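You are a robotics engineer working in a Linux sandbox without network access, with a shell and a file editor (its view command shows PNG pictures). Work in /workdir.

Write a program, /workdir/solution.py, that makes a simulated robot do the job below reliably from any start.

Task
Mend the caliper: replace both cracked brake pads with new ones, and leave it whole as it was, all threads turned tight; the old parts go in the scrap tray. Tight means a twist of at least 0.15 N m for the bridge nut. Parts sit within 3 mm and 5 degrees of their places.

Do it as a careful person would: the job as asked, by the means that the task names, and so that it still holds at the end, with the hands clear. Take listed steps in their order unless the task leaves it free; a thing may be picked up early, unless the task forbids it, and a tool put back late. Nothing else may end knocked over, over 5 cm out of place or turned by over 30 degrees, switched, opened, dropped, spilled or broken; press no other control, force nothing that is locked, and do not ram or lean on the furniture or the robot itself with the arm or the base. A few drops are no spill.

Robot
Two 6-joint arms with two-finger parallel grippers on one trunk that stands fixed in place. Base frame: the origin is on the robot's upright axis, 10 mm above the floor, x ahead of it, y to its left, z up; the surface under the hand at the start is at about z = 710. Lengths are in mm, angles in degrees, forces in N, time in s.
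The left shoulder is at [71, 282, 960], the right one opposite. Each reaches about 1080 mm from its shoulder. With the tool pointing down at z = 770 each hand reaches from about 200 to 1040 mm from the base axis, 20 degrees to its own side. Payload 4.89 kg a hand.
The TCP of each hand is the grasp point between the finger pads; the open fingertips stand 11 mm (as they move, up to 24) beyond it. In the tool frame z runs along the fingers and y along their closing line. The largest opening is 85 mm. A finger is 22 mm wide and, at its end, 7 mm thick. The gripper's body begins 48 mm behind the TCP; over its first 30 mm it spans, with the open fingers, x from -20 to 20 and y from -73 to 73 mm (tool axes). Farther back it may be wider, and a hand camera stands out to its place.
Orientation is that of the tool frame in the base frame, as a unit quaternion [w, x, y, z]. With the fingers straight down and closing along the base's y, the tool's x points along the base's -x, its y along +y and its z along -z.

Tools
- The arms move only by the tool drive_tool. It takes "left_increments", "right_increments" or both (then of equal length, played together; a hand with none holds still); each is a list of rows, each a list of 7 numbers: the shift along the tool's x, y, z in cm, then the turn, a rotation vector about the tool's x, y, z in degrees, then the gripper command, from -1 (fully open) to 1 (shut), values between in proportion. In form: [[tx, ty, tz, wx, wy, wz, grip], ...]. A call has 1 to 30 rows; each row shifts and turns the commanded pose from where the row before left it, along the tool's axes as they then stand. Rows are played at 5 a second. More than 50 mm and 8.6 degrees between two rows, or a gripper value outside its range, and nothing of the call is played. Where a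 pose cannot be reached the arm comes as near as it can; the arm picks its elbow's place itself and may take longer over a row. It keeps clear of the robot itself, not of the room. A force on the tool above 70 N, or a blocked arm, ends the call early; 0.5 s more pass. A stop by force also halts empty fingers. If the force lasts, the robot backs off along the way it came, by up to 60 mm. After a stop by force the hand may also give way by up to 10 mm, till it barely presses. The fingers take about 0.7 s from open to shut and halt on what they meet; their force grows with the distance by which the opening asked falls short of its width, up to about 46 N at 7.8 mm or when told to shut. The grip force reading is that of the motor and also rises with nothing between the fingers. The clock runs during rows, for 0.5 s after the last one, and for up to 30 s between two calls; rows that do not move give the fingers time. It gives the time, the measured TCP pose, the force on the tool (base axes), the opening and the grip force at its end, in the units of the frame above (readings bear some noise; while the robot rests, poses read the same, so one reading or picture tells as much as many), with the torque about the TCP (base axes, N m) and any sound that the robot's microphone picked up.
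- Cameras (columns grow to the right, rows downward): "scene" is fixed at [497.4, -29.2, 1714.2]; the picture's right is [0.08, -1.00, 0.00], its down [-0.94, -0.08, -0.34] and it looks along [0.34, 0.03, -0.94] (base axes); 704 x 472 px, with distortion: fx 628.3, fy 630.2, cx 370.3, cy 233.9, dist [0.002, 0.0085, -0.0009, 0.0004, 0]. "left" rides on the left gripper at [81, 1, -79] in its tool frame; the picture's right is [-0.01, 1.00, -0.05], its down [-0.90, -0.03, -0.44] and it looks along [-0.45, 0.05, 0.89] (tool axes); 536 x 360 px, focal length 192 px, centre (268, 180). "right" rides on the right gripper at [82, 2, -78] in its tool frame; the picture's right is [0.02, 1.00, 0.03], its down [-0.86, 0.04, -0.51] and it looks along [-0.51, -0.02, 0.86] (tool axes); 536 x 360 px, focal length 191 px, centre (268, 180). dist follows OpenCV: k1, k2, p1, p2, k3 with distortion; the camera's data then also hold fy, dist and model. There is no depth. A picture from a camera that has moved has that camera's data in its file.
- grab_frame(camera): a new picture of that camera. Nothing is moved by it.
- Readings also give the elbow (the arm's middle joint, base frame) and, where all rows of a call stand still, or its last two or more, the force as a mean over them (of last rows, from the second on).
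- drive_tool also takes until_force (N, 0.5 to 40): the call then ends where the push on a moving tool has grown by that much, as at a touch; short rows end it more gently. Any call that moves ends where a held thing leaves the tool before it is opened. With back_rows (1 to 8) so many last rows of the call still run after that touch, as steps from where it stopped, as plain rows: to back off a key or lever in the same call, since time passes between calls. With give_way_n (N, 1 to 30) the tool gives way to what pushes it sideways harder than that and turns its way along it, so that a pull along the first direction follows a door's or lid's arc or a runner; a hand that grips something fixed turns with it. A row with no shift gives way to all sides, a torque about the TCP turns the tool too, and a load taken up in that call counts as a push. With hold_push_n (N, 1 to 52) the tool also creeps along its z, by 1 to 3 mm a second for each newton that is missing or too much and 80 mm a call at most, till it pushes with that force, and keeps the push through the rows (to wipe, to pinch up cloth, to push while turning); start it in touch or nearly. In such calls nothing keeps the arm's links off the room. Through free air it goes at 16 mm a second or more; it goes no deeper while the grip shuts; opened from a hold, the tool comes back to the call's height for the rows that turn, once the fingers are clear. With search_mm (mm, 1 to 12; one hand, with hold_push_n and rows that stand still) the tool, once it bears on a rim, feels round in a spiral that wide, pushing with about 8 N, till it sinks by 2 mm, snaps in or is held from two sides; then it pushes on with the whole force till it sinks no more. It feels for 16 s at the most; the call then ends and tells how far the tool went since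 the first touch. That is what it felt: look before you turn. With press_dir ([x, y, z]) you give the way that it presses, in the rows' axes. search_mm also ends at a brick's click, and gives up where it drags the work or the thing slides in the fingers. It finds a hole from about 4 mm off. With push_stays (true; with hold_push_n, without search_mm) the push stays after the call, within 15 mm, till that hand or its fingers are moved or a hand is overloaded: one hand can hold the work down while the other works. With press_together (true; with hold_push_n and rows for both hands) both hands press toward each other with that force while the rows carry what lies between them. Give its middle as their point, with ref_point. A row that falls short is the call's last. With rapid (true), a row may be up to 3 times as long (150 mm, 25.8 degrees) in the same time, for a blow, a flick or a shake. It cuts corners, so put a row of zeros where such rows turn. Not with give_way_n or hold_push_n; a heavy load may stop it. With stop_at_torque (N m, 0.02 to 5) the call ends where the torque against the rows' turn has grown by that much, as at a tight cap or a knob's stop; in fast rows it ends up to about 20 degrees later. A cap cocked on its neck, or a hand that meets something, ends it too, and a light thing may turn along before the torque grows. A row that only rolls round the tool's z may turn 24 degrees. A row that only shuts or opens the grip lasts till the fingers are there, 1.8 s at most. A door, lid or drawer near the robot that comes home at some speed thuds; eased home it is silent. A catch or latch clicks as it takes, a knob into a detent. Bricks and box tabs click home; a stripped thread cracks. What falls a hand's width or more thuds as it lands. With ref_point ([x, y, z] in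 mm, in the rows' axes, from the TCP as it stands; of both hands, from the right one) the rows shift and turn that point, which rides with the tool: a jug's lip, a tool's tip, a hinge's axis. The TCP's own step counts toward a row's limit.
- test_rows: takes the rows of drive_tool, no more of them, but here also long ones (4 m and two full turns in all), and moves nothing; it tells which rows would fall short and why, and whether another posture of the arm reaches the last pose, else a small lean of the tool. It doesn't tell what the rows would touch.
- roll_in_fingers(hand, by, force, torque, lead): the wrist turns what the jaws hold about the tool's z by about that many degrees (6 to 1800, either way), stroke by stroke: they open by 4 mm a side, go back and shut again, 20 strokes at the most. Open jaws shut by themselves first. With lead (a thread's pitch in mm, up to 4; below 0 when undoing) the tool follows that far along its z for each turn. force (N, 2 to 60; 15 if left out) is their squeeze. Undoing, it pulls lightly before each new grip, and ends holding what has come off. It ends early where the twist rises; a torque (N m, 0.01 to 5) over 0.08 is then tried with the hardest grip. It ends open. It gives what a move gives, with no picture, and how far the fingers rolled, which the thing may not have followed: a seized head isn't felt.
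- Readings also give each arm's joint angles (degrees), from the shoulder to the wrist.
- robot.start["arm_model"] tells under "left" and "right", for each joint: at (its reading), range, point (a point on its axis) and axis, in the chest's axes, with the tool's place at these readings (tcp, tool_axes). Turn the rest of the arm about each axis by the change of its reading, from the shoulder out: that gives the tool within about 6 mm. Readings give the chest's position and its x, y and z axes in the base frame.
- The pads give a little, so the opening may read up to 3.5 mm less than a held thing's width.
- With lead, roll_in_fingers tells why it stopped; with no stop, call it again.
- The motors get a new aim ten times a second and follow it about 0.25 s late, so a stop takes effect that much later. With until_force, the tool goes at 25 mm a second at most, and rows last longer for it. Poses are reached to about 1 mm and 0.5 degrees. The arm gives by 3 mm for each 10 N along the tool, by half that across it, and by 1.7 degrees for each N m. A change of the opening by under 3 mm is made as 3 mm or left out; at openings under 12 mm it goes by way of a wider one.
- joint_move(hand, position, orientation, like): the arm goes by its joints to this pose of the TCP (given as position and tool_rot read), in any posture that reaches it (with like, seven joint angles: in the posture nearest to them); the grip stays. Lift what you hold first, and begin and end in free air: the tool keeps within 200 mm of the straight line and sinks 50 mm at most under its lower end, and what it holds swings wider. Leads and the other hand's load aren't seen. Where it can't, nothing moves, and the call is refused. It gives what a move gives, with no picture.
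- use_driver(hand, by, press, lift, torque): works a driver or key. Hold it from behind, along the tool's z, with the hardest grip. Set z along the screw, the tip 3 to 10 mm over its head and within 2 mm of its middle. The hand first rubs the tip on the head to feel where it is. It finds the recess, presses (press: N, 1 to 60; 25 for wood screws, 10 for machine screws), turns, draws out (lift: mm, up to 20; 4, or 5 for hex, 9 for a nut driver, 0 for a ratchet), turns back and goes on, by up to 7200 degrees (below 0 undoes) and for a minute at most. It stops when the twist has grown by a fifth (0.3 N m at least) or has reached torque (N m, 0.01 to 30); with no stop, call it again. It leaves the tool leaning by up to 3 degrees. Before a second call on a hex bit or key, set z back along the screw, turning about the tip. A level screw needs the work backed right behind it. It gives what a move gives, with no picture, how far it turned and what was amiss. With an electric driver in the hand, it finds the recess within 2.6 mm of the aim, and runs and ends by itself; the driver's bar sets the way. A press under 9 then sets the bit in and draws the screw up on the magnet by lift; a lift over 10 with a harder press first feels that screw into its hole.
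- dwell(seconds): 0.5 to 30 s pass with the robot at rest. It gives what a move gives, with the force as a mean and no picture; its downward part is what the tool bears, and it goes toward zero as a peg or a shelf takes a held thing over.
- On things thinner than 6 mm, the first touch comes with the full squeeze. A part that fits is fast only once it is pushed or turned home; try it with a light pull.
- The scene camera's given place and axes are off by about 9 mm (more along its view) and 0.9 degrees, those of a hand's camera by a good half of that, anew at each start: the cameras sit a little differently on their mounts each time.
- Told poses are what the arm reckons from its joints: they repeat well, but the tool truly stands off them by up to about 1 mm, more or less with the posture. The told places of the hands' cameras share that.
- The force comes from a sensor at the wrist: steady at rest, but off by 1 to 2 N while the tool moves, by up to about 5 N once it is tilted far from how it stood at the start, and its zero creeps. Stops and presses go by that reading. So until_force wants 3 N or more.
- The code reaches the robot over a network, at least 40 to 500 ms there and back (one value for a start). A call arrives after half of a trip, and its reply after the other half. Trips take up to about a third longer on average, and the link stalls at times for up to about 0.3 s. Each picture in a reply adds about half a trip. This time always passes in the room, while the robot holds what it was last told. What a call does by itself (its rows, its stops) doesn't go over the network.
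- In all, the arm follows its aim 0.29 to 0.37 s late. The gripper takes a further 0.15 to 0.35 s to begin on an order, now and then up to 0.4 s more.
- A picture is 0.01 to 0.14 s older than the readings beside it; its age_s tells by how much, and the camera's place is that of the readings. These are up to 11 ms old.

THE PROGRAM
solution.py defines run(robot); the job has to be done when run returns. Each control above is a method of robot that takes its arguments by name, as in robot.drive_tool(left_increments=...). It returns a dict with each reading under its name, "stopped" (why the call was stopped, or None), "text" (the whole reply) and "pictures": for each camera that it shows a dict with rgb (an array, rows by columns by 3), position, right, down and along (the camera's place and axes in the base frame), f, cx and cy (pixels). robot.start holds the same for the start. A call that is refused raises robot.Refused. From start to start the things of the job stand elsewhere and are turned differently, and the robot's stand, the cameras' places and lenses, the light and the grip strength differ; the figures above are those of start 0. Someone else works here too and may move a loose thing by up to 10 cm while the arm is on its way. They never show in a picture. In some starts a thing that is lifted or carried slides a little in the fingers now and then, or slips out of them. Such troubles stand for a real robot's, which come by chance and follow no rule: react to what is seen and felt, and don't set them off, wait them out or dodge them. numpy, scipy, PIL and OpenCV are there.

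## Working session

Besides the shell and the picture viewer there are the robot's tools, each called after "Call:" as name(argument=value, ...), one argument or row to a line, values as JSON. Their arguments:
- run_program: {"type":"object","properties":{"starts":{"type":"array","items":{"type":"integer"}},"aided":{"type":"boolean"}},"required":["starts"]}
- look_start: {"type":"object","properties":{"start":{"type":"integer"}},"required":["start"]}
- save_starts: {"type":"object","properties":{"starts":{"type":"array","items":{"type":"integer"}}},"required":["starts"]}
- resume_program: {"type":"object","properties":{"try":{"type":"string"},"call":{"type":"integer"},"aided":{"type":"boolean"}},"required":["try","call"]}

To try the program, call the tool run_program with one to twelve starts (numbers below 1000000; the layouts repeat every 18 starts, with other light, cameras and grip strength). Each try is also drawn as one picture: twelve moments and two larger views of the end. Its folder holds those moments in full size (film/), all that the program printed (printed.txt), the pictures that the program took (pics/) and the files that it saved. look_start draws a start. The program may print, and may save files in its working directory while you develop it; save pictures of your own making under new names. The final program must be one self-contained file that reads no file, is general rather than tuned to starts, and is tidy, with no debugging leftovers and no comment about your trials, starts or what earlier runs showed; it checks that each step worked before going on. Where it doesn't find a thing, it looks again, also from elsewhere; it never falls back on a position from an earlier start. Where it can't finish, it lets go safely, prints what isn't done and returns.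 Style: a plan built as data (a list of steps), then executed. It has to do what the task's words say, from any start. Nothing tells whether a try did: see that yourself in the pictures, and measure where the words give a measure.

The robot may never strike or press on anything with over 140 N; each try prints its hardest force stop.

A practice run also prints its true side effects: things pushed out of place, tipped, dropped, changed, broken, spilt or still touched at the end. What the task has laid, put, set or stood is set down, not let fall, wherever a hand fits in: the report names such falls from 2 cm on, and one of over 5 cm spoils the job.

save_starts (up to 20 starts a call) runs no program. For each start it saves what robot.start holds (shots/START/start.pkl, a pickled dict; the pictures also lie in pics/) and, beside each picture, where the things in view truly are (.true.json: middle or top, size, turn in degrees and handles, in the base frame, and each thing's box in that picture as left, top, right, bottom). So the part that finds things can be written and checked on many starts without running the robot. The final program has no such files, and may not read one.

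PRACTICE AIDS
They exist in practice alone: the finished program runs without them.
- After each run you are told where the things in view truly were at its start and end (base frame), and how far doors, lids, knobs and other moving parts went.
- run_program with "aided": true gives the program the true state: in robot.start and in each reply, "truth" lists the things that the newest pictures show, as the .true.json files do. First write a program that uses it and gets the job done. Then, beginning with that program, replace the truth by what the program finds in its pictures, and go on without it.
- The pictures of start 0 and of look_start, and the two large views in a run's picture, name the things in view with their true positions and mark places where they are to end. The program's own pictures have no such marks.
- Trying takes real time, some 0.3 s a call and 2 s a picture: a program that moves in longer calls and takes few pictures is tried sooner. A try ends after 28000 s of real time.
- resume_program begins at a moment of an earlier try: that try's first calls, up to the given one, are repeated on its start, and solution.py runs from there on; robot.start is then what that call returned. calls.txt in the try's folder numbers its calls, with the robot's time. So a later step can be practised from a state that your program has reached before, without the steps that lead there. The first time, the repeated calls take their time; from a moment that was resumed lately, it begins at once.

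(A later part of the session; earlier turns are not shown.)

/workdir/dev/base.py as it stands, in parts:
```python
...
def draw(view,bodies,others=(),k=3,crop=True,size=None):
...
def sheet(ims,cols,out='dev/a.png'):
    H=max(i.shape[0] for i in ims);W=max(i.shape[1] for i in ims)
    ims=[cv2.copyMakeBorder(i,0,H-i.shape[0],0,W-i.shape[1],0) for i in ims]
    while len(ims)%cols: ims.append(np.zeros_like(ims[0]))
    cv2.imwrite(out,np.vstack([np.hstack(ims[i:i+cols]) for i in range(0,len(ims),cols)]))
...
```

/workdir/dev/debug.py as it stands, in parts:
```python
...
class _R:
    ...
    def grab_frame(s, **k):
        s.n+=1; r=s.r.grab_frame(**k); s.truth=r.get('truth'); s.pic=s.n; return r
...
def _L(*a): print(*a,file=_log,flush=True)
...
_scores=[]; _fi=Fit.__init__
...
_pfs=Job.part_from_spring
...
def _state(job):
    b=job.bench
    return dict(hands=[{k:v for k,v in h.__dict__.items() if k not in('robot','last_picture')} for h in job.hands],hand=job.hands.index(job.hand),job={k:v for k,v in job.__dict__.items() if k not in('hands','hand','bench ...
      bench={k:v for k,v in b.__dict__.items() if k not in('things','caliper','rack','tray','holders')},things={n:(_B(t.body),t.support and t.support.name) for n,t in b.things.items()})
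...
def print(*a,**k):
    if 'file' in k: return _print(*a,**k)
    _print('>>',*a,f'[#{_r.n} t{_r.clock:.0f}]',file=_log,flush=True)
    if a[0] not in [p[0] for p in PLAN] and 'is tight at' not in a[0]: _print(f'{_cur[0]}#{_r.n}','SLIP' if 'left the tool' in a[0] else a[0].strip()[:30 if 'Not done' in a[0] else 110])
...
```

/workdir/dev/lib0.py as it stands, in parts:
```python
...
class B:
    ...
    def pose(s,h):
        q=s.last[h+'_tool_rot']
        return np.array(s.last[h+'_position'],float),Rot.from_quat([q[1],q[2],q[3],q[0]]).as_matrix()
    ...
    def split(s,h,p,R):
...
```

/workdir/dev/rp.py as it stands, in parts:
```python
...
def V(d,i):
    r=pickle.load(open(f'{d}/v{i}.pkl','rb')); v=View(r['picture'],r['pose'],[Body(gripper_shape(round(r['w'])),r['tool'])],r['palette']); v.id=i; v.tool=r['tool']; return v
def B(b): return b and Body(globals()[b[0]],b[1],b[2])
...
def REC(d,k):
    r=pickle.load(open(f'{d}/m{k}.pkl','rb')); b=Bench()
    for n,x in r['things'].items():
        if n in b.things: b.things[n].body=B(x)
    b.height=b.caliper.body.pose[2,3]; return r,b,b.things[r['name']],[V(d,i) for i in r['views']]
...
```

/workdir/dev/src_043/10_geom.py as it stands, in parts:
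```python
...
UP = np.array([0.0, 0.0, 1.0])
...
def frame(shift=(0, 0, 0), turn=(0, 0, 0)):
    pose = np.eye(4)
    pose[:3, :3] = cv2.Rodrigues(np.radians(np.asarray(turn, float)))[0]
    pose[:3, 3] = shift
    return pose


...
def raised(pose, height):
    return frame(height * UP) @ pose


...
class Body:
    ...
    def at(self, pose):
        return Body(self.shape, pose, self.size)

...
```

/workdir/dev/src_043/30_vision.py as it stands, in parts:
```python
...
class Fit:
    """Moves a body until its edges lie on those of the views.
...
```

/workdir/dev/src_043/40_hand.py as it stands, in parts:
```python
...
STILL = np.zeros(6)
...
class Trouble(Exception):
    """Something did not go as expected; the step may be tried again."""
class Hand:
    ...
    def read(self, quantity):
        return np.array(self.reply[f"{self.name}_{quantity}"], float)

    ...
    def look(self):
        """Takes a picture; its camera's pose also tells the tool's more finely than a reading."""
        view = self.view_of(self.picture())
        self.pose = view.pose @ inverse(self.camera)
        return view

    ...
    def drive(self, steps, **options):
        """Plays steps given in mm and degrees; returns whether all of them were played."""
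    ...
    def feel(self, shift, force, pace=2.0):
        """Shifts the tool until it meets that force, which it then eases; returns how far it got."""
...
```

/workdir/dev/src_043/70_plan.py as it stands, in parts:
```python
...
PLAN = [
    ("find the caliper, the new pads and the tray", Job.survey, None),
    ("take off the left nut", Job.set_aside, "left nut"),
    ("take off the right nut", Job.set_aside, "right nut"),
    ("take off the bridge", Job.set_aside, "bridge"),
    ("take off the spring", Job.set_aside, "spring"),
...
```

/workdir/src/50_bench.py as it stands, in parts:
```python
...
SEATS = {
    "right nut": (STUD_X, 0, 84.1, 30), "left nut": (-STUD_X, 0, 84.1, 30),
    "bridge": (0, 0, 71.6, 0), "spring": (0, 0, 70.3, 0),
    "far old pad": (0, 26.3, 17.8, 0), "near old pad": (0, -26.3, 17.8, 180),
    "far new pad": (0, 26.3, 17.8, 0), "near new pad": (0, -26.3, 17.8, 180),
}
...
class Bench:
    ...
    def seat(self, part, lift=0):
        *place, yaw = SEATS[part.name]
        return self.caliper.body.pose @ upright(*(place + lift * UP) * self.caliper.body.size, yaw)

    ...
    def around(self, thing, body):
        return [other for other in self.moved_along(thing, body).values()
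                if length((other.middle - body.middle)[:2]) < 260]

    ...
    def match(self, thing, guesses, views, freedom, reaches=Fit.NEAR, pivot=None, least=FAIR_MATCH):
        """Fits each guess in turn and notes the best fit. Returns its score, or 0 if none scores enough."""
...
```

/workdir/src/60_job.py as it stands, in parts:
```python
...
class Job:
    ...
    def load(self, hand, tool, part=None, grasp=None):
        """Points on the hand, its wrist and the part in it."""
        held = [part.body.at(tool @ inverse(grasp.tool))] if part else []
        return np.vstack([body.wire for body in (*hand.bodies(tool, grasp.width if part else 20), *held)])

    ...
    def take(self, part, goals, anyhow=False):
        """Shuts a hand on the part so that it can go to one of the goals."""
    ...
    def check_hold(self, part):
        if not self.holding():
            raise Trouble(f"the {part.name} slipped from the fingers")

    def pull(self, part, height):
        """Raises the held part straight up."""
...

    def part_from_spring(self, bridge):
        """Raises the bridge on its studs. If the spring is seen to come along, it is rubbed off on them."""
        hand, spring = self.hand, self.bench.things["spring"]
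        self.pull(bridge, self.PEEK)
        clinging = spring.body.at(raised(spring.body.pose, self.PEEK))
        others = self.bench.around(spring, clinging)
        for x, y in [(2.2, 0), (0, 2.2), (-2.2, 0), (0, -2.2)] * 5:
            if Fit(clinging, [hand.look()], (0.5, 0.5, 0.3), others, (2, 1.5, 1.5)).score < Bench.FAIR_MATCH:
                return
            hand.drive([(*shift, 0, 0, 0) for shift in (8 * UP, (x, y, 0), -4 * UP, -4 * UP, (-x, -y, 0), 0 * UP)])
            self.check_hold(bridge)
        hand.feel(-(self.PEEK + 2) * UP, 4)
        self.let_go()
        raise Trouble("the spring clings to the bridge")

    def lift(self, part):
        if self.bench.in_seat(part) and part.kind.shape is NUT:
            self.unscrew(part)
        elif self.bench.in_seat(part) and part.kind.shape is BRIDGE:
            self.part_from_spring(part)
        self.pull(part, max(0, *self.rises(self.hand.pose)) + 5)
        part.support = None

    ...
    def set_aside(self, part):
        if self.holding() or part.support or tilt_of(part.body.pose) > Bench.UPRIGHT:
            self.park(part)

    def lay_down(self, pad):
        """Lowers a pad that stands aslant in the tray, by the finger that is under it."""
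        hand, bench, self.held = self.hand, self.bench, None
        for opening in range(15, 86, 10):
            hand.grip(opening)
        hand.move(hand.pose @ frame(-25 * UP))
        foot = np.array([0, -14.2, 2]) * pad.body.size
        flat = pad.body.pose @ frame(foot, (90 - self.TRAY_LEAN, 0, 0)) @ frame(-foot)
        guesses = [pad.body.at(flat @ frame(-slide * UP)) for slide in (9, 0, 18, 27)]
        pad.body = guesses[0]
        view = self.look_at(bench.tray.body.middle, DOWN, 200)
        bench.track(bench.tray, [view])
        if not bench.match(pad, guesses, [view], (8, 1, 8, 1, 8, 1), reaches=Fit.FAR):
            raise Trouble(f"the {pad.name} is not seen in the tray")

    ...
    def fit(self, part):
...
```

View /workdir/dev/a.png

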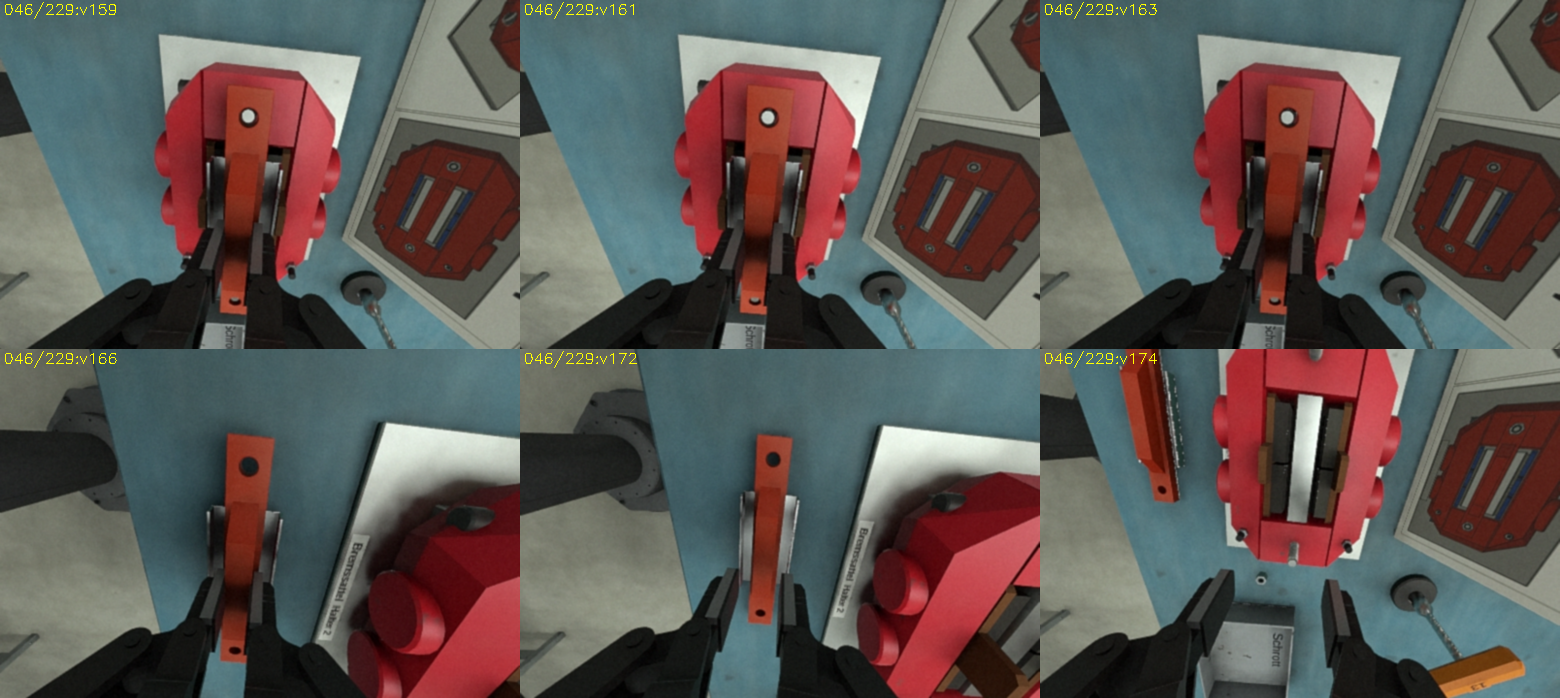

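```bash
cd /workdir && cat > dev/cl.py <<'EOF'
exec(open('/workdir/dev/rp.py').read())
import re,os
from multiprocessing import Pool
cases=[]
for d in sorted(glob.glob('/workdir/runs/0[2-9]*_start*')):
    if not os.path.exists(d+'/log.txt'): continue
    L=open(d+'/log.txt').read().split('\n')
    for i,l in enumerate(L):
        if l.startswith('  cling'):
            sc=eval(l[8:]); 
            if not sc: continue
            ms=[int(re.match(r'  m(\d+)',x).group(1)) for x in L[:i] if re.match(r'  m\d+ track bridge',x)]
            last=[int(re.match(r'  #(\d+)',x).group(1)) for x in L[:i] if re.match(r'  #\d+',x)][-1]
            ids=sorted(int(os.path.basename(f)[1:-4]) for f in glob.glob(d+'/v*.pkl')); ids=[k for k in ids if k<=last+1][-len(sc):]
            if not ms: continue
            for k,(v,s) in enumerate(zip(ids,sc)): cases.append((d,ms[-1],v,s,k<len(sc)-1 or d.endswith('046_start229')))
def ev(c):
    d,m,v,s,lab=c
    r,b,th,_=REC(d,m); view=V(d,v); br=b.things['bridge']; sp=b.things['spring']
    br.body=B(r['result']); br.body=br.body.at(raised(br.body.pose,17))
    out=[]
    for h in (17,0):
        body=sp.body.at(raised(sp.body.pose,h)); others=b.around(sp,body)
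        out.append([Fit(body.at(body.pose@frame((0,y,0))),[view],(0.5,0.5,0.3),others,(2,1.5,1.5)).score for y in (0,-1.2,1.2)]
          +[Fit(body,[view],(1,1,0.3,0,0,0.5),others).score])
    return np.array(out)
if __name__=='__main__':
    with Pool(8) as p: R=np.array(p.map(ev,cases))
    lab=np.array([c[4] for c in cases]); print(len(cases),lab.sum())
    pickle.dump((cases,R),open('/workdir/dev/cl.pkl','wb'))
    for name,x in (('old',R[:,0,0]),('max3',R[:,0,:3].max(1)),('near',R[:,0,3]),('seat max3',R[:,1,:3].max(1)),('seat near',R[:,1,3]),('diff max3',R[:,0,:3].max(1)-R[:,1,:3].max(1)),('diff near',R[:,0,3]-R[:,1,3])):
        print(name,'cling',np.sort(x[lab])[[0,1,2,3,-2,-1]],'free',np.sort(x[~lab])[[0,1,2,-5,-4,-3,-2,-1]])
EOF
python dev/cl.py
```

```text
77 37
old cling [0.47 0.62 0.75 0.84 1.   1.  ] free [0.15 0.18 0.21 0.52 0.53 0.54 0.6  0.62]
max3 cling [0.62 0.74 0.85 0.87 1.   1.  ] free [0.34 0.34 0.36 0.55 0.58 0.6  0.62 0.67]
near cling [0.5  0.9  0.9  0.92 0.99 1.  ] free [0.14 0.24 0.31 0.55 0.56 0.61 0.61 0.66]
seat max3 cling [0.5  0.52 0.56 0.57 0.94 0.96] free [0.62 0.68 0.68 0.99 0.99 0.99 1.   1.  ]
seat near cling [0.49 0.55 0.57 0.6  0.93 0.96] free [0.77 0.78 0.84 0.98 0.99 0.99 0.99 0.99]
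diff max3 cling [-0.34  0.03  0.05  0.06  0.44  0.47] free [-0.62 -0.61 -0.59 -0.32 -0.31 -0.29 -0.27 -0.04]
diff near cling [-0.46 -0.    0.01  0.03  0.41  0.48] free [-0.82 -0.73 -0.63 -0.37 -0.35 -0.32 -0.3  -0.25]
```

```bash
cd /workdir && cat > dev/cl2.py <<'EOF'
exec(open('/workdir/dev/rp.py').read())
cases,R=pickle.load(open('/workdir/dev/cl.pkl','rb'))
ims=[]
for c,r in zip(cases,R):
    if (c[4] and r[0,0]<.9) or (not c[4] and (r[0].max()>.6 or r[1,3]<.85)): print(c[0][-14:],c[2:],r[0],r[1])
    if c[0].endswith('046_start229'):
        d,m,v,s,lab=c
        rr,b,th,_=REC(d,m); view=V(d,v); br=b.things['bridge']; sp=b.things['spring']
        br.body=B(rr['result']); br.body=br.body.at(raised(br.body.pose,17))
        for h in (17,0):
            body=sp.body.at(raised(sp.body.pose,h)); others=b.around(sp,body)
            f=Fit(body,[view],(1,1,0.3,0,0,0.5),others); im=draw(view,[f.body],others,k=6,crop=False)
            ims.append(im[140*6:260*6,195*6:310*6][::1,::1])
sheet([cv2.resize(i,None,fx=.7,fy=.7,interpolation=cv2.INTER_AREA) for i in ims[0::2]+ims[1::2]],3)
EOF
python dev/cl2.py
```

```text
s/036_start115 (173, 0.6, False) [0.6  0.67 0.51 0.66] [0.99 0.59 0.59 0.99]
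s/039_start116 (198, 0.41, False) [0.41 0.23 0.52 0.47] [0.84 0.58 0.46 0.84]
s/041_start201 (164, 0.86, True) [0.87 0.66 0.78 0.97] [0.52 0.48 0.71 0.55]
s/041_start201 (168, 0.21, False) [0.21 0.35 0.39 0.31] [0.54 0.64 0.68 0.78]
s/041_start202 (179, 0.83, True) [0.84 0.96 0.69 0.95] [0.52 0.39 0.23 0.79]
s/041_start202 (185, 0.62, True) [0.62 0.39 0.54 0.5 ] [0.96 0.67 0.66 0.96]
s/042_start202 (183, 0.62, False) [0.62 0.31 0.39 0.61] [0.96 0.67 0.9  0.96]
s/044_start214 (165, 0.44, False) [0.44 0.55 0.45 0.61] [1.   0.74 0.99 0.99]
s/046_start229 (159, 0.83, True) [0.75 0.76 0.92 0.93] [0.6  0.3  0.66 0.68]
s/046_start229 (161, 0.84, True) [0.84 0.76 0.85 0.95] [0.76 0.57 0.74 0.77]
s/046_start229 (163, 0.47, True) [0.47 0.7  0.74 0.9 ] [0.52 0.48 0.68 0.6 ]
s/046_start234 (166, 0.32, False) [0.32 0.41 0.36 0.52] [0.68 0.46 0.42 0.77]
```

View /workdir/dev/a.png

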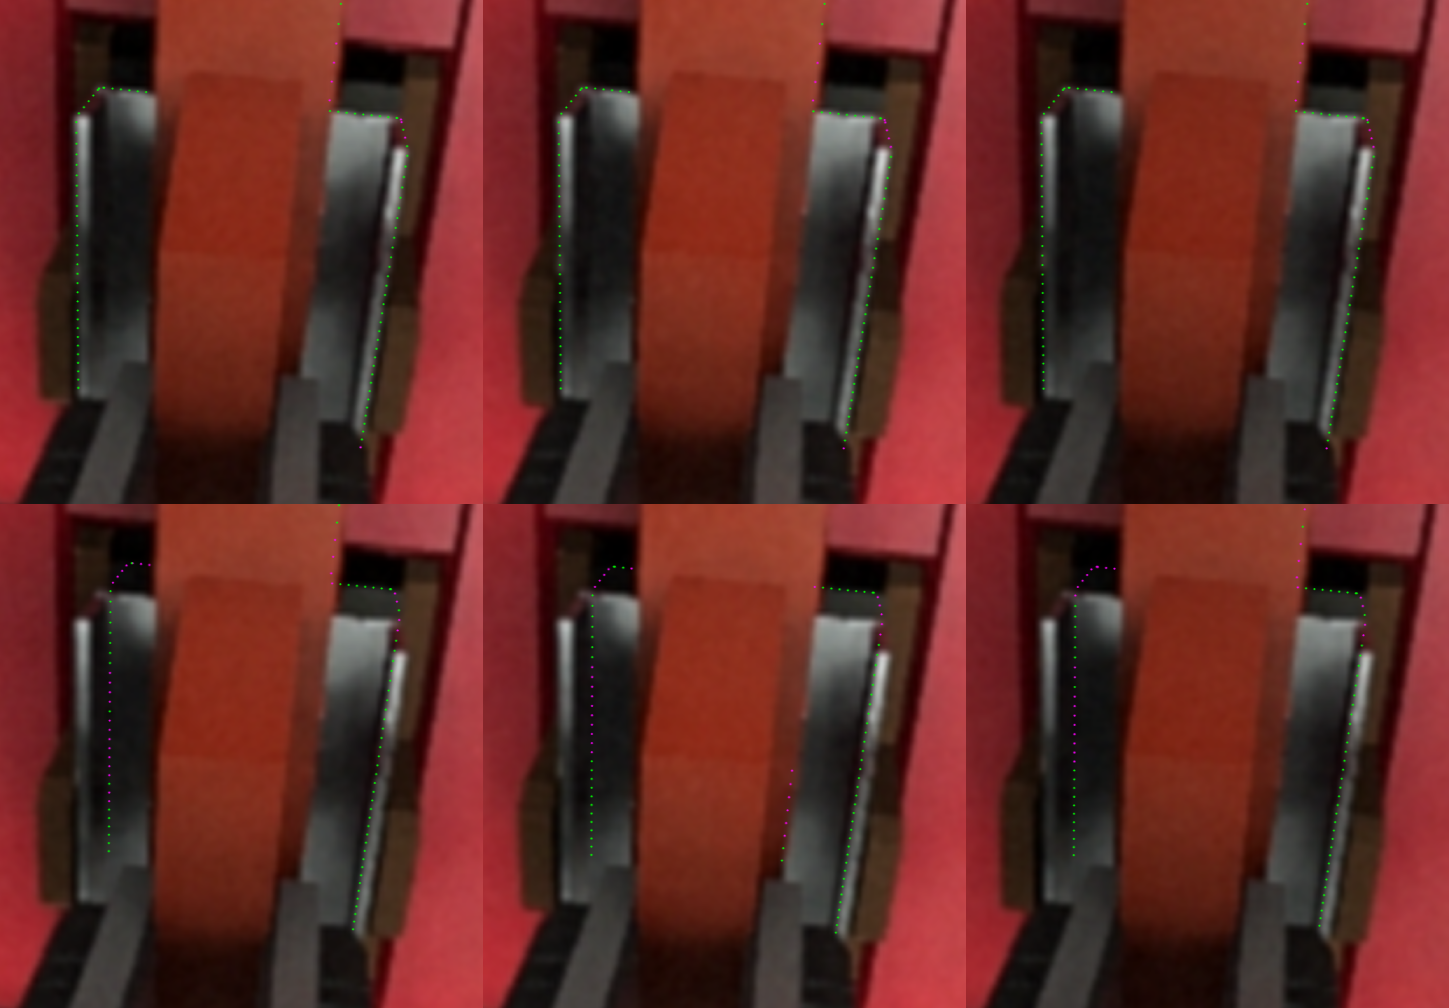

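```bash
cd /workdir && cat > dev/cl3.py <<'EOF'
exec(open('/workdir/dev/rp.py').read())
from multiprocessing import Pool
cases,_=pickle.load(open('/workdir/dev/cl.pkl','rb'))
cases=[(*c[:4],c[4] and not(c[0].endswith('041_start202') and c[2]==185)) for c in cases]
def ev(c):
    d,m,v,s,lab=c; rng=np.random.default_rng(v)
    r,b,th,_=REC(d,m); view=V(d,v); br=b.things['bridge']; sp=b.things['spring']
    br0=B(r['result']); br0=br0.at(raised(br0.pose,17)); O=[]
    for k in range(10):
        E=frame(rng.normal(0,(.7,.7,.5))); br.body=br0.at(E@br0.pose); out=[]
        for h in (17,0):
            body=sp.body.at(E@raised(sp.body.pose,h)); others=b.around(sp,body)
            out.append([Fit(body.at(body.pose@frame((0,y,0))),[view],(1,1,0.3,0,0,0.5),others).score for y in (0,-1.2,1.2)]+[Fit(body,[view],(0.5,0.5,0.3),others,(2,1.5,1.5)).score])
        O.append(out)
    return np.array(O)
if __name__=='__main__':
    with Pool(8) as p: R=np.array(p.map(ev,cases))
    lab=np.array([c[4] for c in cases]); pickle.dump((cases,R),open('/workdir/dev/cl3.pkl','wb'))
    r1,s1,r3,s3=R[:,:,0,0],R[:,:,1,0],R[:,:,0,:3].max(-1),R[:,:,1,:3].max(-1)
    for name,x in (('old',R[:,:,0,3]),('r1',r1),('r3',r3),('r1-s1',r1-s1),('r3-s3',r3-s3),('r1-.5s1',r1-.5*s1),('r3-.5s3',r3-.5*s3)):
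        print(name,'cling',np.percentile(x[lab],[0,1,5,20]),'free',np.percentile(x[~lab],[80,95,99,100]))
EOF
python dev/cl3.py
```

```text
old cling [0.08 0.42 0.55 0.69] free [0.48 0.56 0.61 0.63]
r1 cling [0.47 0.53 0.67 0.77] free [0.52 0.6  0.66 0.69]
r3 cling [0.5  0.73 0.81 0.92] free [0.57 0.64 0.68 0.7 ]
r1-s1 cling [-0.37 -0.24 -0.07  0.06] free [-0.36 -0.18 -0.03  0.09]
r3-s3 cling [-0.23 -0.08 -0.02  0.07] free [-0.33 -0.24 -0.16 -0.08]
r1-.5s1 cling [0.06 0.19 0.32 0.46] free [0.08 0.18 0.28 0.33]
r3-.5s3 cling [0.21 0.33 0.41 0.5 ] free [0.13 0.18 0.24 0.29]
```

```bash
cd /workdir && python - <<'EOF'
import re
p='src/60_job.py'; s=open(p).read()
old=s[s.index('    def part_from_spring(self, bridge):'):s.index('            hand.drive([(*shift, 0, 0, 0) for shift in (8 * UP')]
new='''    def spring_clings(self):
        """Whether the spring looks raised with the bridge, rather than left in its seat."""
        spring, view, scores = self.bench.things["spring"], self.hand.look(), []
        for height in (self.PEEK, 0):
            guesses = [spring.body.at(spring.body.pose @ frame((0, y, height))) for y in (0, -1.2, 1.2)]
            scores.append(max(Fit(guess, [view], (1, 1, 0.3, 0, 0, 0.5), self.bench.around(spring, guess)).score
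                              for guess in guesses))
        return scores[0] > 0.3 + scores[1] / 2

    def part_from_spring(self, bridge):
        """Raises the bridge on its studs. If the spring is seen to come along, it is rubbed off on them."""
        hand = self.hand
        self.pull(bridge, self.PEEK)
        for x, y in [(2.2, 0), (0, 2.2), (-2.2, 0), (0, -2.2)] * 5:
            if not self.spring_clings():
                return
'''
s=s.replace(old,new); open(p,'w').write(s)
EOF
sed -n 45,62p dev/debug.py; sed -n 70,120p dev/debug.py; cat dev/build.py
```

```text
_vo=Hand.view_of; _ids={}; _pi=Hand.picture
def _pic(s): p=_pi(s); p['id']=_r.n; return p
def _view(s,p):
    v=_vo(s,p); v.id=p['id']; pickle.dump(dict(picture={k:p[k] for k in('rgb','f','cx','cy')},pose=v.pose,tool=v.screens[0].pose,w=float(s.read('width')),palette=v.palette),open(f'v{v.id}.pkl','wb')); return v
Hand.view_of=_view; Hand.picture=_pic
_cal=Job.calibrate
def _c(s,*a):
    _scores.clear()
    try: return _cal(s,*a)
    finally: _L('  cal',s.hand.name,_scores,twist(s.hand.mount_error),s.bench.caliper.body.size[0],_err(s.bench.caliper))
Job.calibrate=_c
_pfs=Job.part_from_spring
def _p(s,b):
    _scores.clear()
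    try: return _pfs(s,b)
    finally: _L('  cling',_scores)
Job.part_from_spring=_p
def _state(job):
_ex=execute; _print=print
def print(*a,**k):
    if 'file' in k: return _print(*a,**k)
    _print('>>',*a,f'[#{_r.n} t{_r.clock:.0f}]',file=_log,flush=True)
    if a[0] not in [p[0] for p in PLAN] and 'is tight at' not in a[0]: _print(f'{_cur[0]}#{_r.n}','SLIP' if 'left the tool' in a[0] else a[0].strip()[:30 if 'Not done' in a[0] else 110])
_cur=[0]
_rec=Job.recover
def _recover(job,*a):
    if not job.holding(): pickle.dump(dict(_state(job),call=_r.n,step=_cur[0]),open(f'stateR{_r.n}.pkl','wb'))
    return _rec(job,*a)
Job.recover=_recover
_bg=Job.best_grip
def _best_grip(job,part,pose,goals,*a):
    r=_bg(job,part,pose,goals,*a)
    if sys._getframe(1).f_code.co_name=='take' and r and (r[1].cost or tilt_of(pose@r[1].tool@DOWN)>1 or tilt_of(pose)>1): _L(f"  grip {r[0].name} w{r[1].width:.0f} c{r[1].cost:.0f} lean {tilt_of(pose@r[1].tool@DOWN):.0f} effort {job.effort(r[0],part,pose,r[1]):.0f} roll {tilt_of(pose):.0f}->{tilt_of(job.best_goal(r[0],part,r[1],goals)[1]):.0f}")
    return r
Job.best_grip=_best_grip
def execute(job,step):
    i=_cur[0]=PLAN.index(step)
    if _RESUME:
        if i<_RESUME[1]: return True
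        if i==_RESUME[1] and not _ids: 
            _ids[0]=1; S=pickle.loads(__import__('zlib').decompress(__import__('base64').b64decode(_RESUME[0]))); _restore(job,S)
            if 'step' in S: attempt(job.recover,job.bench.things[step[2]])
    if i>=_STOP: return True
    pickle.dump(dict(_state(job),call=_r.n),open(f'state{i}.pkl','wb'))
    return _ex(job,step)
_run=run
def run(robot):
    global _r
    _r=_R(robot)
    try: _run(_r)
    except Exception: _L(traceback.format_exc()); _print(traceback.format_exc()[-120:])
import sys,glob,pickle,zlib,base64
# build.py final | dbg [stop=N] [resume=runs/xxx:step]
s=''.join(open(f).read() for f in sorted(glob.glob('/workdir/src/*.py')))
if sys.argv[1]!='final':
    o=dict(a.split('=') for a in sys.argv[2:]); R=None; n0=0
    if 'resume' in o:
        d,i=o['resume'].split(':'); raw=open(f'/workdir/runs/{d}/state{i}.pkl','rb').read(); n0=pickle.loads(raw)['call']; print('resume',d,'call',n0); R=(base64.b64encode(zlib.compress(raw)).decode(),pickle.loads(raw)['step'] if i[0]=='R' else int(i))
    s+=f"\n_STOP={o.get('stop',99)}\n_N0={n0}\n_RESUME={R!r}\n"+open('/workdir/dev/debug.py').read()
    s+=f"\n_OPT={o!r}\n"
    if 'extra' in o: s+=open(o['extra']).read()
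open('/workdir/solution.py','w').write(s); compile(s,'s','exec')
```

```bash
cd /workdir && sed -n 1,44p dev/debug.py | cut -c1-220; cat > dev/x_cling.py <<'EOF'
def _tz(job,tag):
    r=job.hand.robot.grab_frame(camera=job.hand.name)
    _print(tag,[(t['name'],t['centre']) for t in r['truth'] if 'centre' in t and ('spring' in t['name'] or t['name'].endswith('bridge'))])
def _exp(job,spring):
    br=job.bench.things['bridge']; hand=job.hand
    _tz(job,'start')
    job.take(br,[(0,br.body.pose)]); hand=job.hand
    job.pull(br,6); _tz(job,'lifted')
    hand.drive([STILL]*25); _tz(job,'waited')
    hand.feel(-8*UP,4); _tz(job,'down')
    hand.drive([(0,0,3,0,0,0),STILL,(3,0,0,0,0,0),(3,0,0,0,0,0),STILL,(0,0,-3,0,0,0),STILL]); _tz(job,'slid')
    job.pull(br,6); _tz(job,'lifted')
PLAN[4]=(PLAN[4][0],_exp,'spring')
EOF
python dev/build.py dbg stop=5 resume=046_start229:4 extra=dev/x_cling.py
```

```text
# ---- development wrapper (not part of the final program) ----
import pickle, time, sys, traceback
np.set_printoptions(suppress=True, precision=2, linewidth=220)
class _R:
    def __init__(s, r): s.r=r; s.start=r.start; s.Refused=r.Refused; s.n=_N0; s.truth=None; s.clock=r.start.get('clock',0)
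    def drive_tool(s, **k):
        s.n+=1; r=s.r.drive_tool(**k); h='left' if 'left_increments' in k else 'right'; rows=np.array(k[h+'_increments']); s.clock=r['clock']
        _L(f"  #{s.n} t{r['clock']:.0f} {h[0]} n{len(rows)} d{(rows[:,:3].sum(0)*10).round(1)} wz{rows[:,5].sum():.0f} g{(1-rows[-1,6])*42.5:.0f}", {a:b for a,b in k.items() if 'incr' not in a} or '', 'p',r[h+'_position'
        return r
    def grab_frame(s, **k):
        s.n+=1; r=s.r.grab_frame(**k); s.truth=r.get('truth'); s.pic=s.n; return r
    def __getattr__(s, a):
        def f(**k): s.n+=1; r=getattr(s.r,a)(**k); _L('  #',s.n,a,r.get('stopped')); return r
        return f
_log=open('log.txt','w')
def _L(*a): print(*a,file=_log,flush=True)
_TN={'nut':'bridge nut','bridge':'caliper bridge','spring':'pad spring','old pad':'cracked brake pad','new pad':'new brake pad','caliper':'brake caliper','tray':'scrap tray','rack':'pad rack'}
def _err(th):
    if not _r.truth or th.body is None: return ''
    n=[v for k,v in _TN.items() if th.name.endswith(k)][0]; T=[t for t in _r.truth if t['name']==n and 'centre' in t]
    if not T: return 'unseen'
    t=min(T,key=lambda t:length(th.body.middle-t['centre'])); e=th.body.middle-t['centre']
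    return f"err {e.round(1)} yaw {wrapped(yaw_of(th.body.pose)-t['yaw']-30*('nut' in n),th.kind.symmetry):.1f} tilt {tilt_of(th.body.pose):.1f}/{t['tilt']}"+(' BAD' if length(e)>4 else '')
_scores=[]; _fi=Fit.__init__
def _fit(s,*a,**k): _fi(s,*a,**k); _scores.append(round(float(s.score),2))
Fit.__init__=_fit
_m=Bench.match; _k=[0]
def _B(b): return None if b is None else ([n for n in ('CALIPER','NUT','BRIDGE','SPRING','PAD','RACK','TRAY') if globals()[n] is b.shape][0],b.pose,b.size)
def _match(s,th,guesses,views,freedom,**k):
    guesses=list(guesses); _scores.clear(); _k[0]+=1; t=time.process_time()
    rec=dict(name=th.name,spot=sys._getframe(1).f_locals.get('spot'),guesses=[_B(g) for g in guesses],views=[v.id for v in views],freedom=freedom,k=k,things={n:_B(x.body) for n,x in s.things.items()},truth=_r.truth)
    ok=_m(s,th,guesses,views,freedom,**k); rec.update(ok=ok,result=_B(th.body),caller=sys._getframe(1).f_code.co_name); pickle.dump(rec,open(f'm{_k[0]}.pkl','wb'))
    _L(f"  m{_k[0]} {rec['caller'].replace('<genexpr>','')} {th.name} v{rec['views']} {'ok' if ok else 'NO'} {_scores[:16]}",between(guesses[0].pose,th.body.pose).round(1) if ok else '',_err(th),f'{time.process_time()-t:
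Bench.match=_match
_h=Bench.hunt; _d=Bench.doubt; _ds=[]
def _doubt(s,p,f,*a): x=_d(s,p,f,*a); _ds.append((round(float(x),2),round(float(f.score),2))); return x
def _hunt(s,th,views,spot):
    _ds.clear(); _k[0]+=1; t=time.process_time(); g=th.body
    rec=dict(name=th.name,spot=spot,guesses=[_B(g)],views=[v.id for v in views],things={n:_B(x.body) for n,x in s.things.items()},truth=_r.truth)
    out=_h(s,th,views,spot); ok=out[0]<s.MOST_DOUBT; th.body=out[1]; rec.update(ok=ok,result=_B(th.body),caller='hunt'); pickle.dump(rec,open(f'm{_k[0]}.pkl','wb'))
    _L(f"  m{_k[0]} hunt {th.name} v{rec['views']} {'ok' if ok else 'NO'} {list(min(_ds))}",between(g.pose,th.body.pose).round(1),_err(th),f'{time.process_time()-t:.1f}s'); th.body=g; return out
Bench.hunt=_hunt; Bench.doubt=_doubt
resume 046_start229 call 172
```

```bash
cd /workdir && grep -n "def spring_clings" -A9 src/60_job.py && tail -5 solution.py | cut -c1-160 && ls -d runs/04[6-9]* | tail -3
```

```text
340:    def spring_clings(self):
341-        """Whether the spring looks raised with the bridge, rather than left in its seat."""
342-        spring, view, scores = self.bench.things["spring"], self.hand.look(), []
343-        for height in (self.PEEK, 0):
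344-            guesses = [spring.body.at(spring.body.pose @ frame((0, y, height))) for y in (0, -1.2, 1.2)]
345-            scores.append(max(Fit(guess, [view], (1, 1, 0.3, 0, 0, 0.5), self.bench.around(spring, guess)).score
346-                              for guess in guesses))
347-        return scores[0] > 0.3 + scores[1] / 2
348-
349-    def part_from_spring(self, bridge):
    hand.drive([STILL]*25); _tz(job,'waited')
    hand.feel(-8*UP,4); _tz(job,'down')
    hand.drive([(0,0,3,0,0,0),STILL,(3,0,0,0,0,0),(3,0,0,0,0,0),STILL,(0,0,-3,0,0,0),STILL]); _tz(job,'slid')
    job.pull(br,6); _tz(job,'lifted')
PLAN[4]=(PLAN[4][0],_exp,'spring')
runs/046_start233
runs/046_start234
runs/046_start235
```

Call:
resume_program(
  try="046_start229",
  call=172,
  aided=true,
)

```text
start 229: the program ran to its end; ended at 458 s after 24 calls; force stops 0; side effects: caliper bridge is still touched; picture: runs/047_start229/film.png
truly, at the start (base frame, mm): new brake pad middle [643.0, 454.0, 755.0], turned 119.0 degrees; new brake pad middle [588.0, 552.0, 755.0], turned 119.0 degrees; pad spring middle [714.0, 147.0, 788.0], turned -81.0 degrees; caliper bridge middle [714.0, 147.0, 798.0], turned -81.0 degrees; bridge nut middle [703.0, 214.0, 801.0], turned -81.0 degrees; bridge nut middle [725.0, 79.0, 801.0], turned -81.0 degrees; cracked brake pad middle [734.0, 150.0, 767.0], turned -81.0 degrees; cracked brake pad middle [694.0, 143.0, 767.0], turned 99.0 degrees; scrap tray top [710.0, -171.0, 716.0], turned -79.0 degrees; scrap tray middle [710.0, -171.0, 731.0], turned -79.0 degrees; pad rack middle [615.0, 502.0, 724.0], turned -61.0 degrees; brake caliper middle [714.0, 147.0, 761.0], turned -81.0 degrees; leaflet middle [909.0, 306.0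, 842.0], turned -81.0 degrees; socket wrench middle [912.0, 15.0, 776.0], turned -129.0 degrees
truly, at the end (base frame, mm): new brake pad middle [643.0, 454.0, 755.0], turned 119.0 degrees; new brake pad middle [588.0, 552.0, 755.0], turned 119.0 degrees; pad spring middle [560.0, 147.0, 723.0], turned -81.0 degrees; caliper bridge middle [560.0, 147.0, 733.0], turned -81.0 degrees; bridge nut middle [601.0, 301.0, 717.0], turned 40.0 degrees; bridge nut middle [702.0, -20.0, 717.0], turned 100.0 degrees; cracked brake pad middle [734.0, 150.0, 767.0], turned -81.0 degrees; cracked brake pad middle [694.0, 143.0, 767.0], turned 99.0 degrees; scrap tray top [710.0, -171.0, 716.0], turned -79.0 degrees; brake caliper middle [714.0, 147.0, 761.0], turned -81.0 degrees; scrap tray middle [710.0, -171.0, 731.0], turned -79.0 degrees; pad rack middle [615.0, 502.0, 724.0], turned -61.0 degrees; leaflet middle [909.0, 306.0, 842.0], turned -81.0 degrees; wrench stand middle [912.0, 15.0, 724.0], turned -129.0 degrees; socket wrench middle [912.0, 15.0, 776.0], turned -129.0 degrees
start [('pad spring', [561.0, 141.0, 718.0]), ('caliper bridge', [561.0, 141.0, 727.0])]
lifted [('pad spring', [561.0, 141.0, 722.0]), ('caliper bridge', [561.0, 141.0, 732.0])]
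waited [('pad spring', [561.0, 141.0, 722.0]), ('caliper bridge', [561.0, 141.0, 732.0])]
down [('pad spring', [561.0, 141.0, 718.0]), ('caliper bridge', [561.0, 141.0, 727.0])]
slid [('pad spring', [560.0, 147.0, 718.0]), ('caliper bridge', [560.0, 147.0, 727.0])]
lifted [('pad spring', [560.0, 147.0, 723.0]), ('caliper bridge', [560.0, 147.0, 733.0])]
15#196 The caliper is mended.
```

```bash
cd /workdir && cat > dev/cl4.py <<'EOF'
exec(open('/workdir/dev/rp.py').read())
import re,os
from multiprocessing import Pool
cases,_=pickle.load(open('/workdir/dev/cl.pkl','rb'))
cases=[(*c[:3],17,c[4] and not(c[0].endswith('041_start202') and c[2]==185)) for c in cases]
for d in sorted(glob.glob('/workdir/runs/0[3-9]*_start*')):
    if not os.path.exists(d+'/log.txt'): continue
    L=open(d+'/log.txt').read().split('\n')
    for i,l in enumerate(L):
        if l.startswith('>> take off the spring') and i:
            m=re.match(r'  m(\d+) track bridge v\[(\d+)\] ok',L[i-1])
            if m: cases.append((d,int(m.group(1)),int(m.group(2)),0,d.endswith('046_start229')))
def ev(c):
    d,m,v,h,lab=c; rng=np.random.default_rng(v)
    r,b,th,_=REC(d,m); view=V(d,v); br=b.things['bridge']; sp=b.things['spring']
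    br0=B(r['result']); br0=br0.at(raised(br0.pose,h)); O=[]
    for k in range(6):
        E=frame(rng.normal(0,(.6,.6,.4))*(k>0)); br.body=br0.at(E@br0.pose); out=[]
        for pose in (raised(br.body.pose,-1.3),E@sp.body.pose):
            G=[sp.body.at(pose@frame((0,y,0))) for y in (0,-1.2,1.2)]
            out.append(max(Fit(g,[view],(1,1,0.3,0,0,0.5),b.around(sp,g)).score for g in G))
        O.append(out)
    return np.array(O)
if __name__=='__main__':
    with Pool(8) as p: R=np.array(p.map(ev,cases))
    lab=np.array([c[4] for c in cases]); H=np.array([c[3] for c in cases])
    for h in (17,0):
        print(h,(H==h).sum())
        for name,x in (('up',R[...,0]),('down',R[...,1]),('margin',R[...,0]-np.maximum(.62,.3+R[...,1]/2))):
            print(' ',name,'cling',np.percentile(x[lab&(H==h)],[0,1,5,20]),x[lab&(H==h),0].min().round(2),'free',np.percentile(x[~lab&(H==h)],[80,95,99,100]),x[~lab&(H==h),0].max().round(2))
EOF
python dev/cl4.py
```

```text
17 77
  up cling [0.72 0.74 0.85 0.92] 0.85 free [0.58 0.67 0.71 0.82] 0.82
  down cling [0.47 0.52 0.61 0.67] 0.57 free [0.98 0.99 1.   1.  ] 1.0
  margin cling [0.07 0.08 0.15 0.2 ] 0.15 free [-0.16 -0.1  -0.04  0.03] 0.03
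0 36
  up cling [0.88 0.88 0.89 0.94] 0.94 free [0.23 0.29 0.32 0.36] 0.31
  down cling [0.79 0.79 0.79 0.79] 0.79 free [0.92 0.96 1.   1.  ] 1.0
  margin cling [0.18 0.19 0.2  0.23] 0.24 free [-0.49 -0.44 -0.41 -0.39] -0.41
```

```bash
cd /workdir && python - <<'EOF'
p='src/60_job.py'; s=open(p).read()
old=s[s.index('    def spring_clings(self):'):s.index('    def lift(self, part):')]
new='''    def spring_clings(self, bridge):
        """Whether the spring is seen right under the bridge, rather than left in its seat."""
        spring, view, scores = self.bench.things["spring"], self.hand.look(), []
        for pose in (raised(bridge.body.pose, SEATS["spring"][2] - SEATS["bridge"][2]), spring.body.pose):
            guesses = [spring.body.at(pose @ frame((0, y, 0))) for y in (0, -1.2, 1.2)]
            scores.append(max(Fit(guess, [view], (1, 1, 0.3, 0, 0, 0.5), self.bench.around(spring, guess)).score
                              for guess in guesses))
        clinging, seated = scores
        return clinging > max(Bench.FAIR_MATCH, 0.35 + seated / 2)

    def part_from_spring(self, bridge):
        """Raises the bridge on its studs. If the spring is seen to come along, it is rubbed off on them."""
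        hand = self.hand
        self.pull(bridge, self.PEEK)
        for x, y in [(2.2, 0), (0, 2.2), (-2.2, 0), (0, -2.2)] * 5:
            if not self.spring_clings(bridge):
                break
            hand.drive([(*shift, 0, 0, 0) for shift in (8 * UP, (x, y, 0), -4 * UP, -4 * UP, (-x, -y, 0), 0 * UP)])
            self.check_hold(bridge)

'''
s=s.replace(old,new)
s=s.replace('''    def lay_down(self, pad):''','''    def take_off_bridge(self, bridge):
        """Sets the bridge aside. If the spring has come along after all, both go back for another try."""
        self.set_aside(bridge)
        if self.spring_clings(bridge):
            self.fit(bridge)
            raise Trouble("the spring came off with the bridge")

    def lay_down(self, pad):''')
open(p,'w').write(s)
p='src/70_plan.py'; s=open(p).read()
s=s.replace('("take off the bridge", Job.set_aside,','("take off the bridge", Job.take_off_bridge,'); open(p,'w').write(s)
p='dev/debug.py'; s=open(p).read()
a=s.index('_pfs=Job.part_from_spring'); b=s.index('def _state(job)')
s=s[:a]+'''_pfs=Job.spring_clings
def _p(s,b):
    _scores.clear(); r=_pfs(s,b); _L('  clings',bool(r),max(_scores[:3]),max(_scores[3:])); return r
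Job.spring_clings=_p
'''+s[b:]
open(p,'w').write(s)
EOF
cat > dev/x_cling.py <<'EOF'
PLAN.insert(4,("take off the bridge again",Job.take_off_bridge,"bridge"))
EOF
python dev/build.py dbg resume=046_start229:4 extra=dev/x_cling.py
```

```text
resume 046_start229 call 172
```

Call:
resume_program(
  try="046_start229",
  call=172,
  aided=true,
)

```text
start 229: the program ran to its end; ended at 2552 s after 792 calls; force stops 0; side effects: none; picture: runs/048_start229/film.png
truly, at the start (base frame, mm): new brake pad middle [643.0, 454.0, 755.0], turned 119.0 degrees; new brake pad middle [588.0, 552.0, 755.0], turned 119.0 degrees; pad spring middle [714.0, 147.0, 788.0], turned -81.0 degrees; caliper bridge middle [714.0, 147.0, 798.0], turned -81.0 degrees; bridge nut middle [703.0, 214.0, 801.0], turned -81.0 degrees; bridge nut middle [725.0, 79.0, 801.0], turned -81.0 degrees; cracked brake pad middle [734.0, 150.0, 767.0], turned -81.0 degrees; cracked brake pad middle [694.0, 143.0, 767.0], turned 99.0 degrees; scrap tray top [710.0, -171.0, 716.0], turned -79.0 degrees; scrap tray middle [710.0, -171.0, 731.0], turned -79.0 degrees; pad rack middle [615.0, 502.0, 724.0], turned -61.0 degrees; brake caliper middle [714.0, 147.0, 761.0], turned -81.0 degrees; leaflet middle [909.0, 306.0, 842.0], turned -81.0 degrees; socket wrench middle [912.0, 15.0, 776.0], turned -129.0 degrees
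truly, at the end (base frame, mm): new brake pad middle [693.0, 144.0, 767.0], turned 99.0 degrees; new brake pad middle [734.0, 150.0, 767.0], turned -81.0 degrees; pad spring middle [713.0, 147.0, 788.0], turned -80.0 degrees; caliper bridge middle [713.0, 147.0, 798.0], turned -81.0 degrees; bridge nut middle [725.0, 79.0, 801.0], turned 171.0 degrees; cracked brake pad middle [722.0, -225.0, 725.0], turned -170.0 degrees; cracked brake pad middle [705.0, -142.0, 725.0], turned -169.0 degrees; scrap tray top [710.0, -168.0, 716.0], turned -79.0 degrees; pad rack middle [615.0, 502.0, 724.0], turned -61.0 degrees
4#192 the spring came off with the bridge
4#277 the spring came off with the bridge
4#384 the spring came off with the bridge
4#492 the spring came off with the bridge
4#584 the spring came off with the bridge
16#964 The caliper is mended.
```

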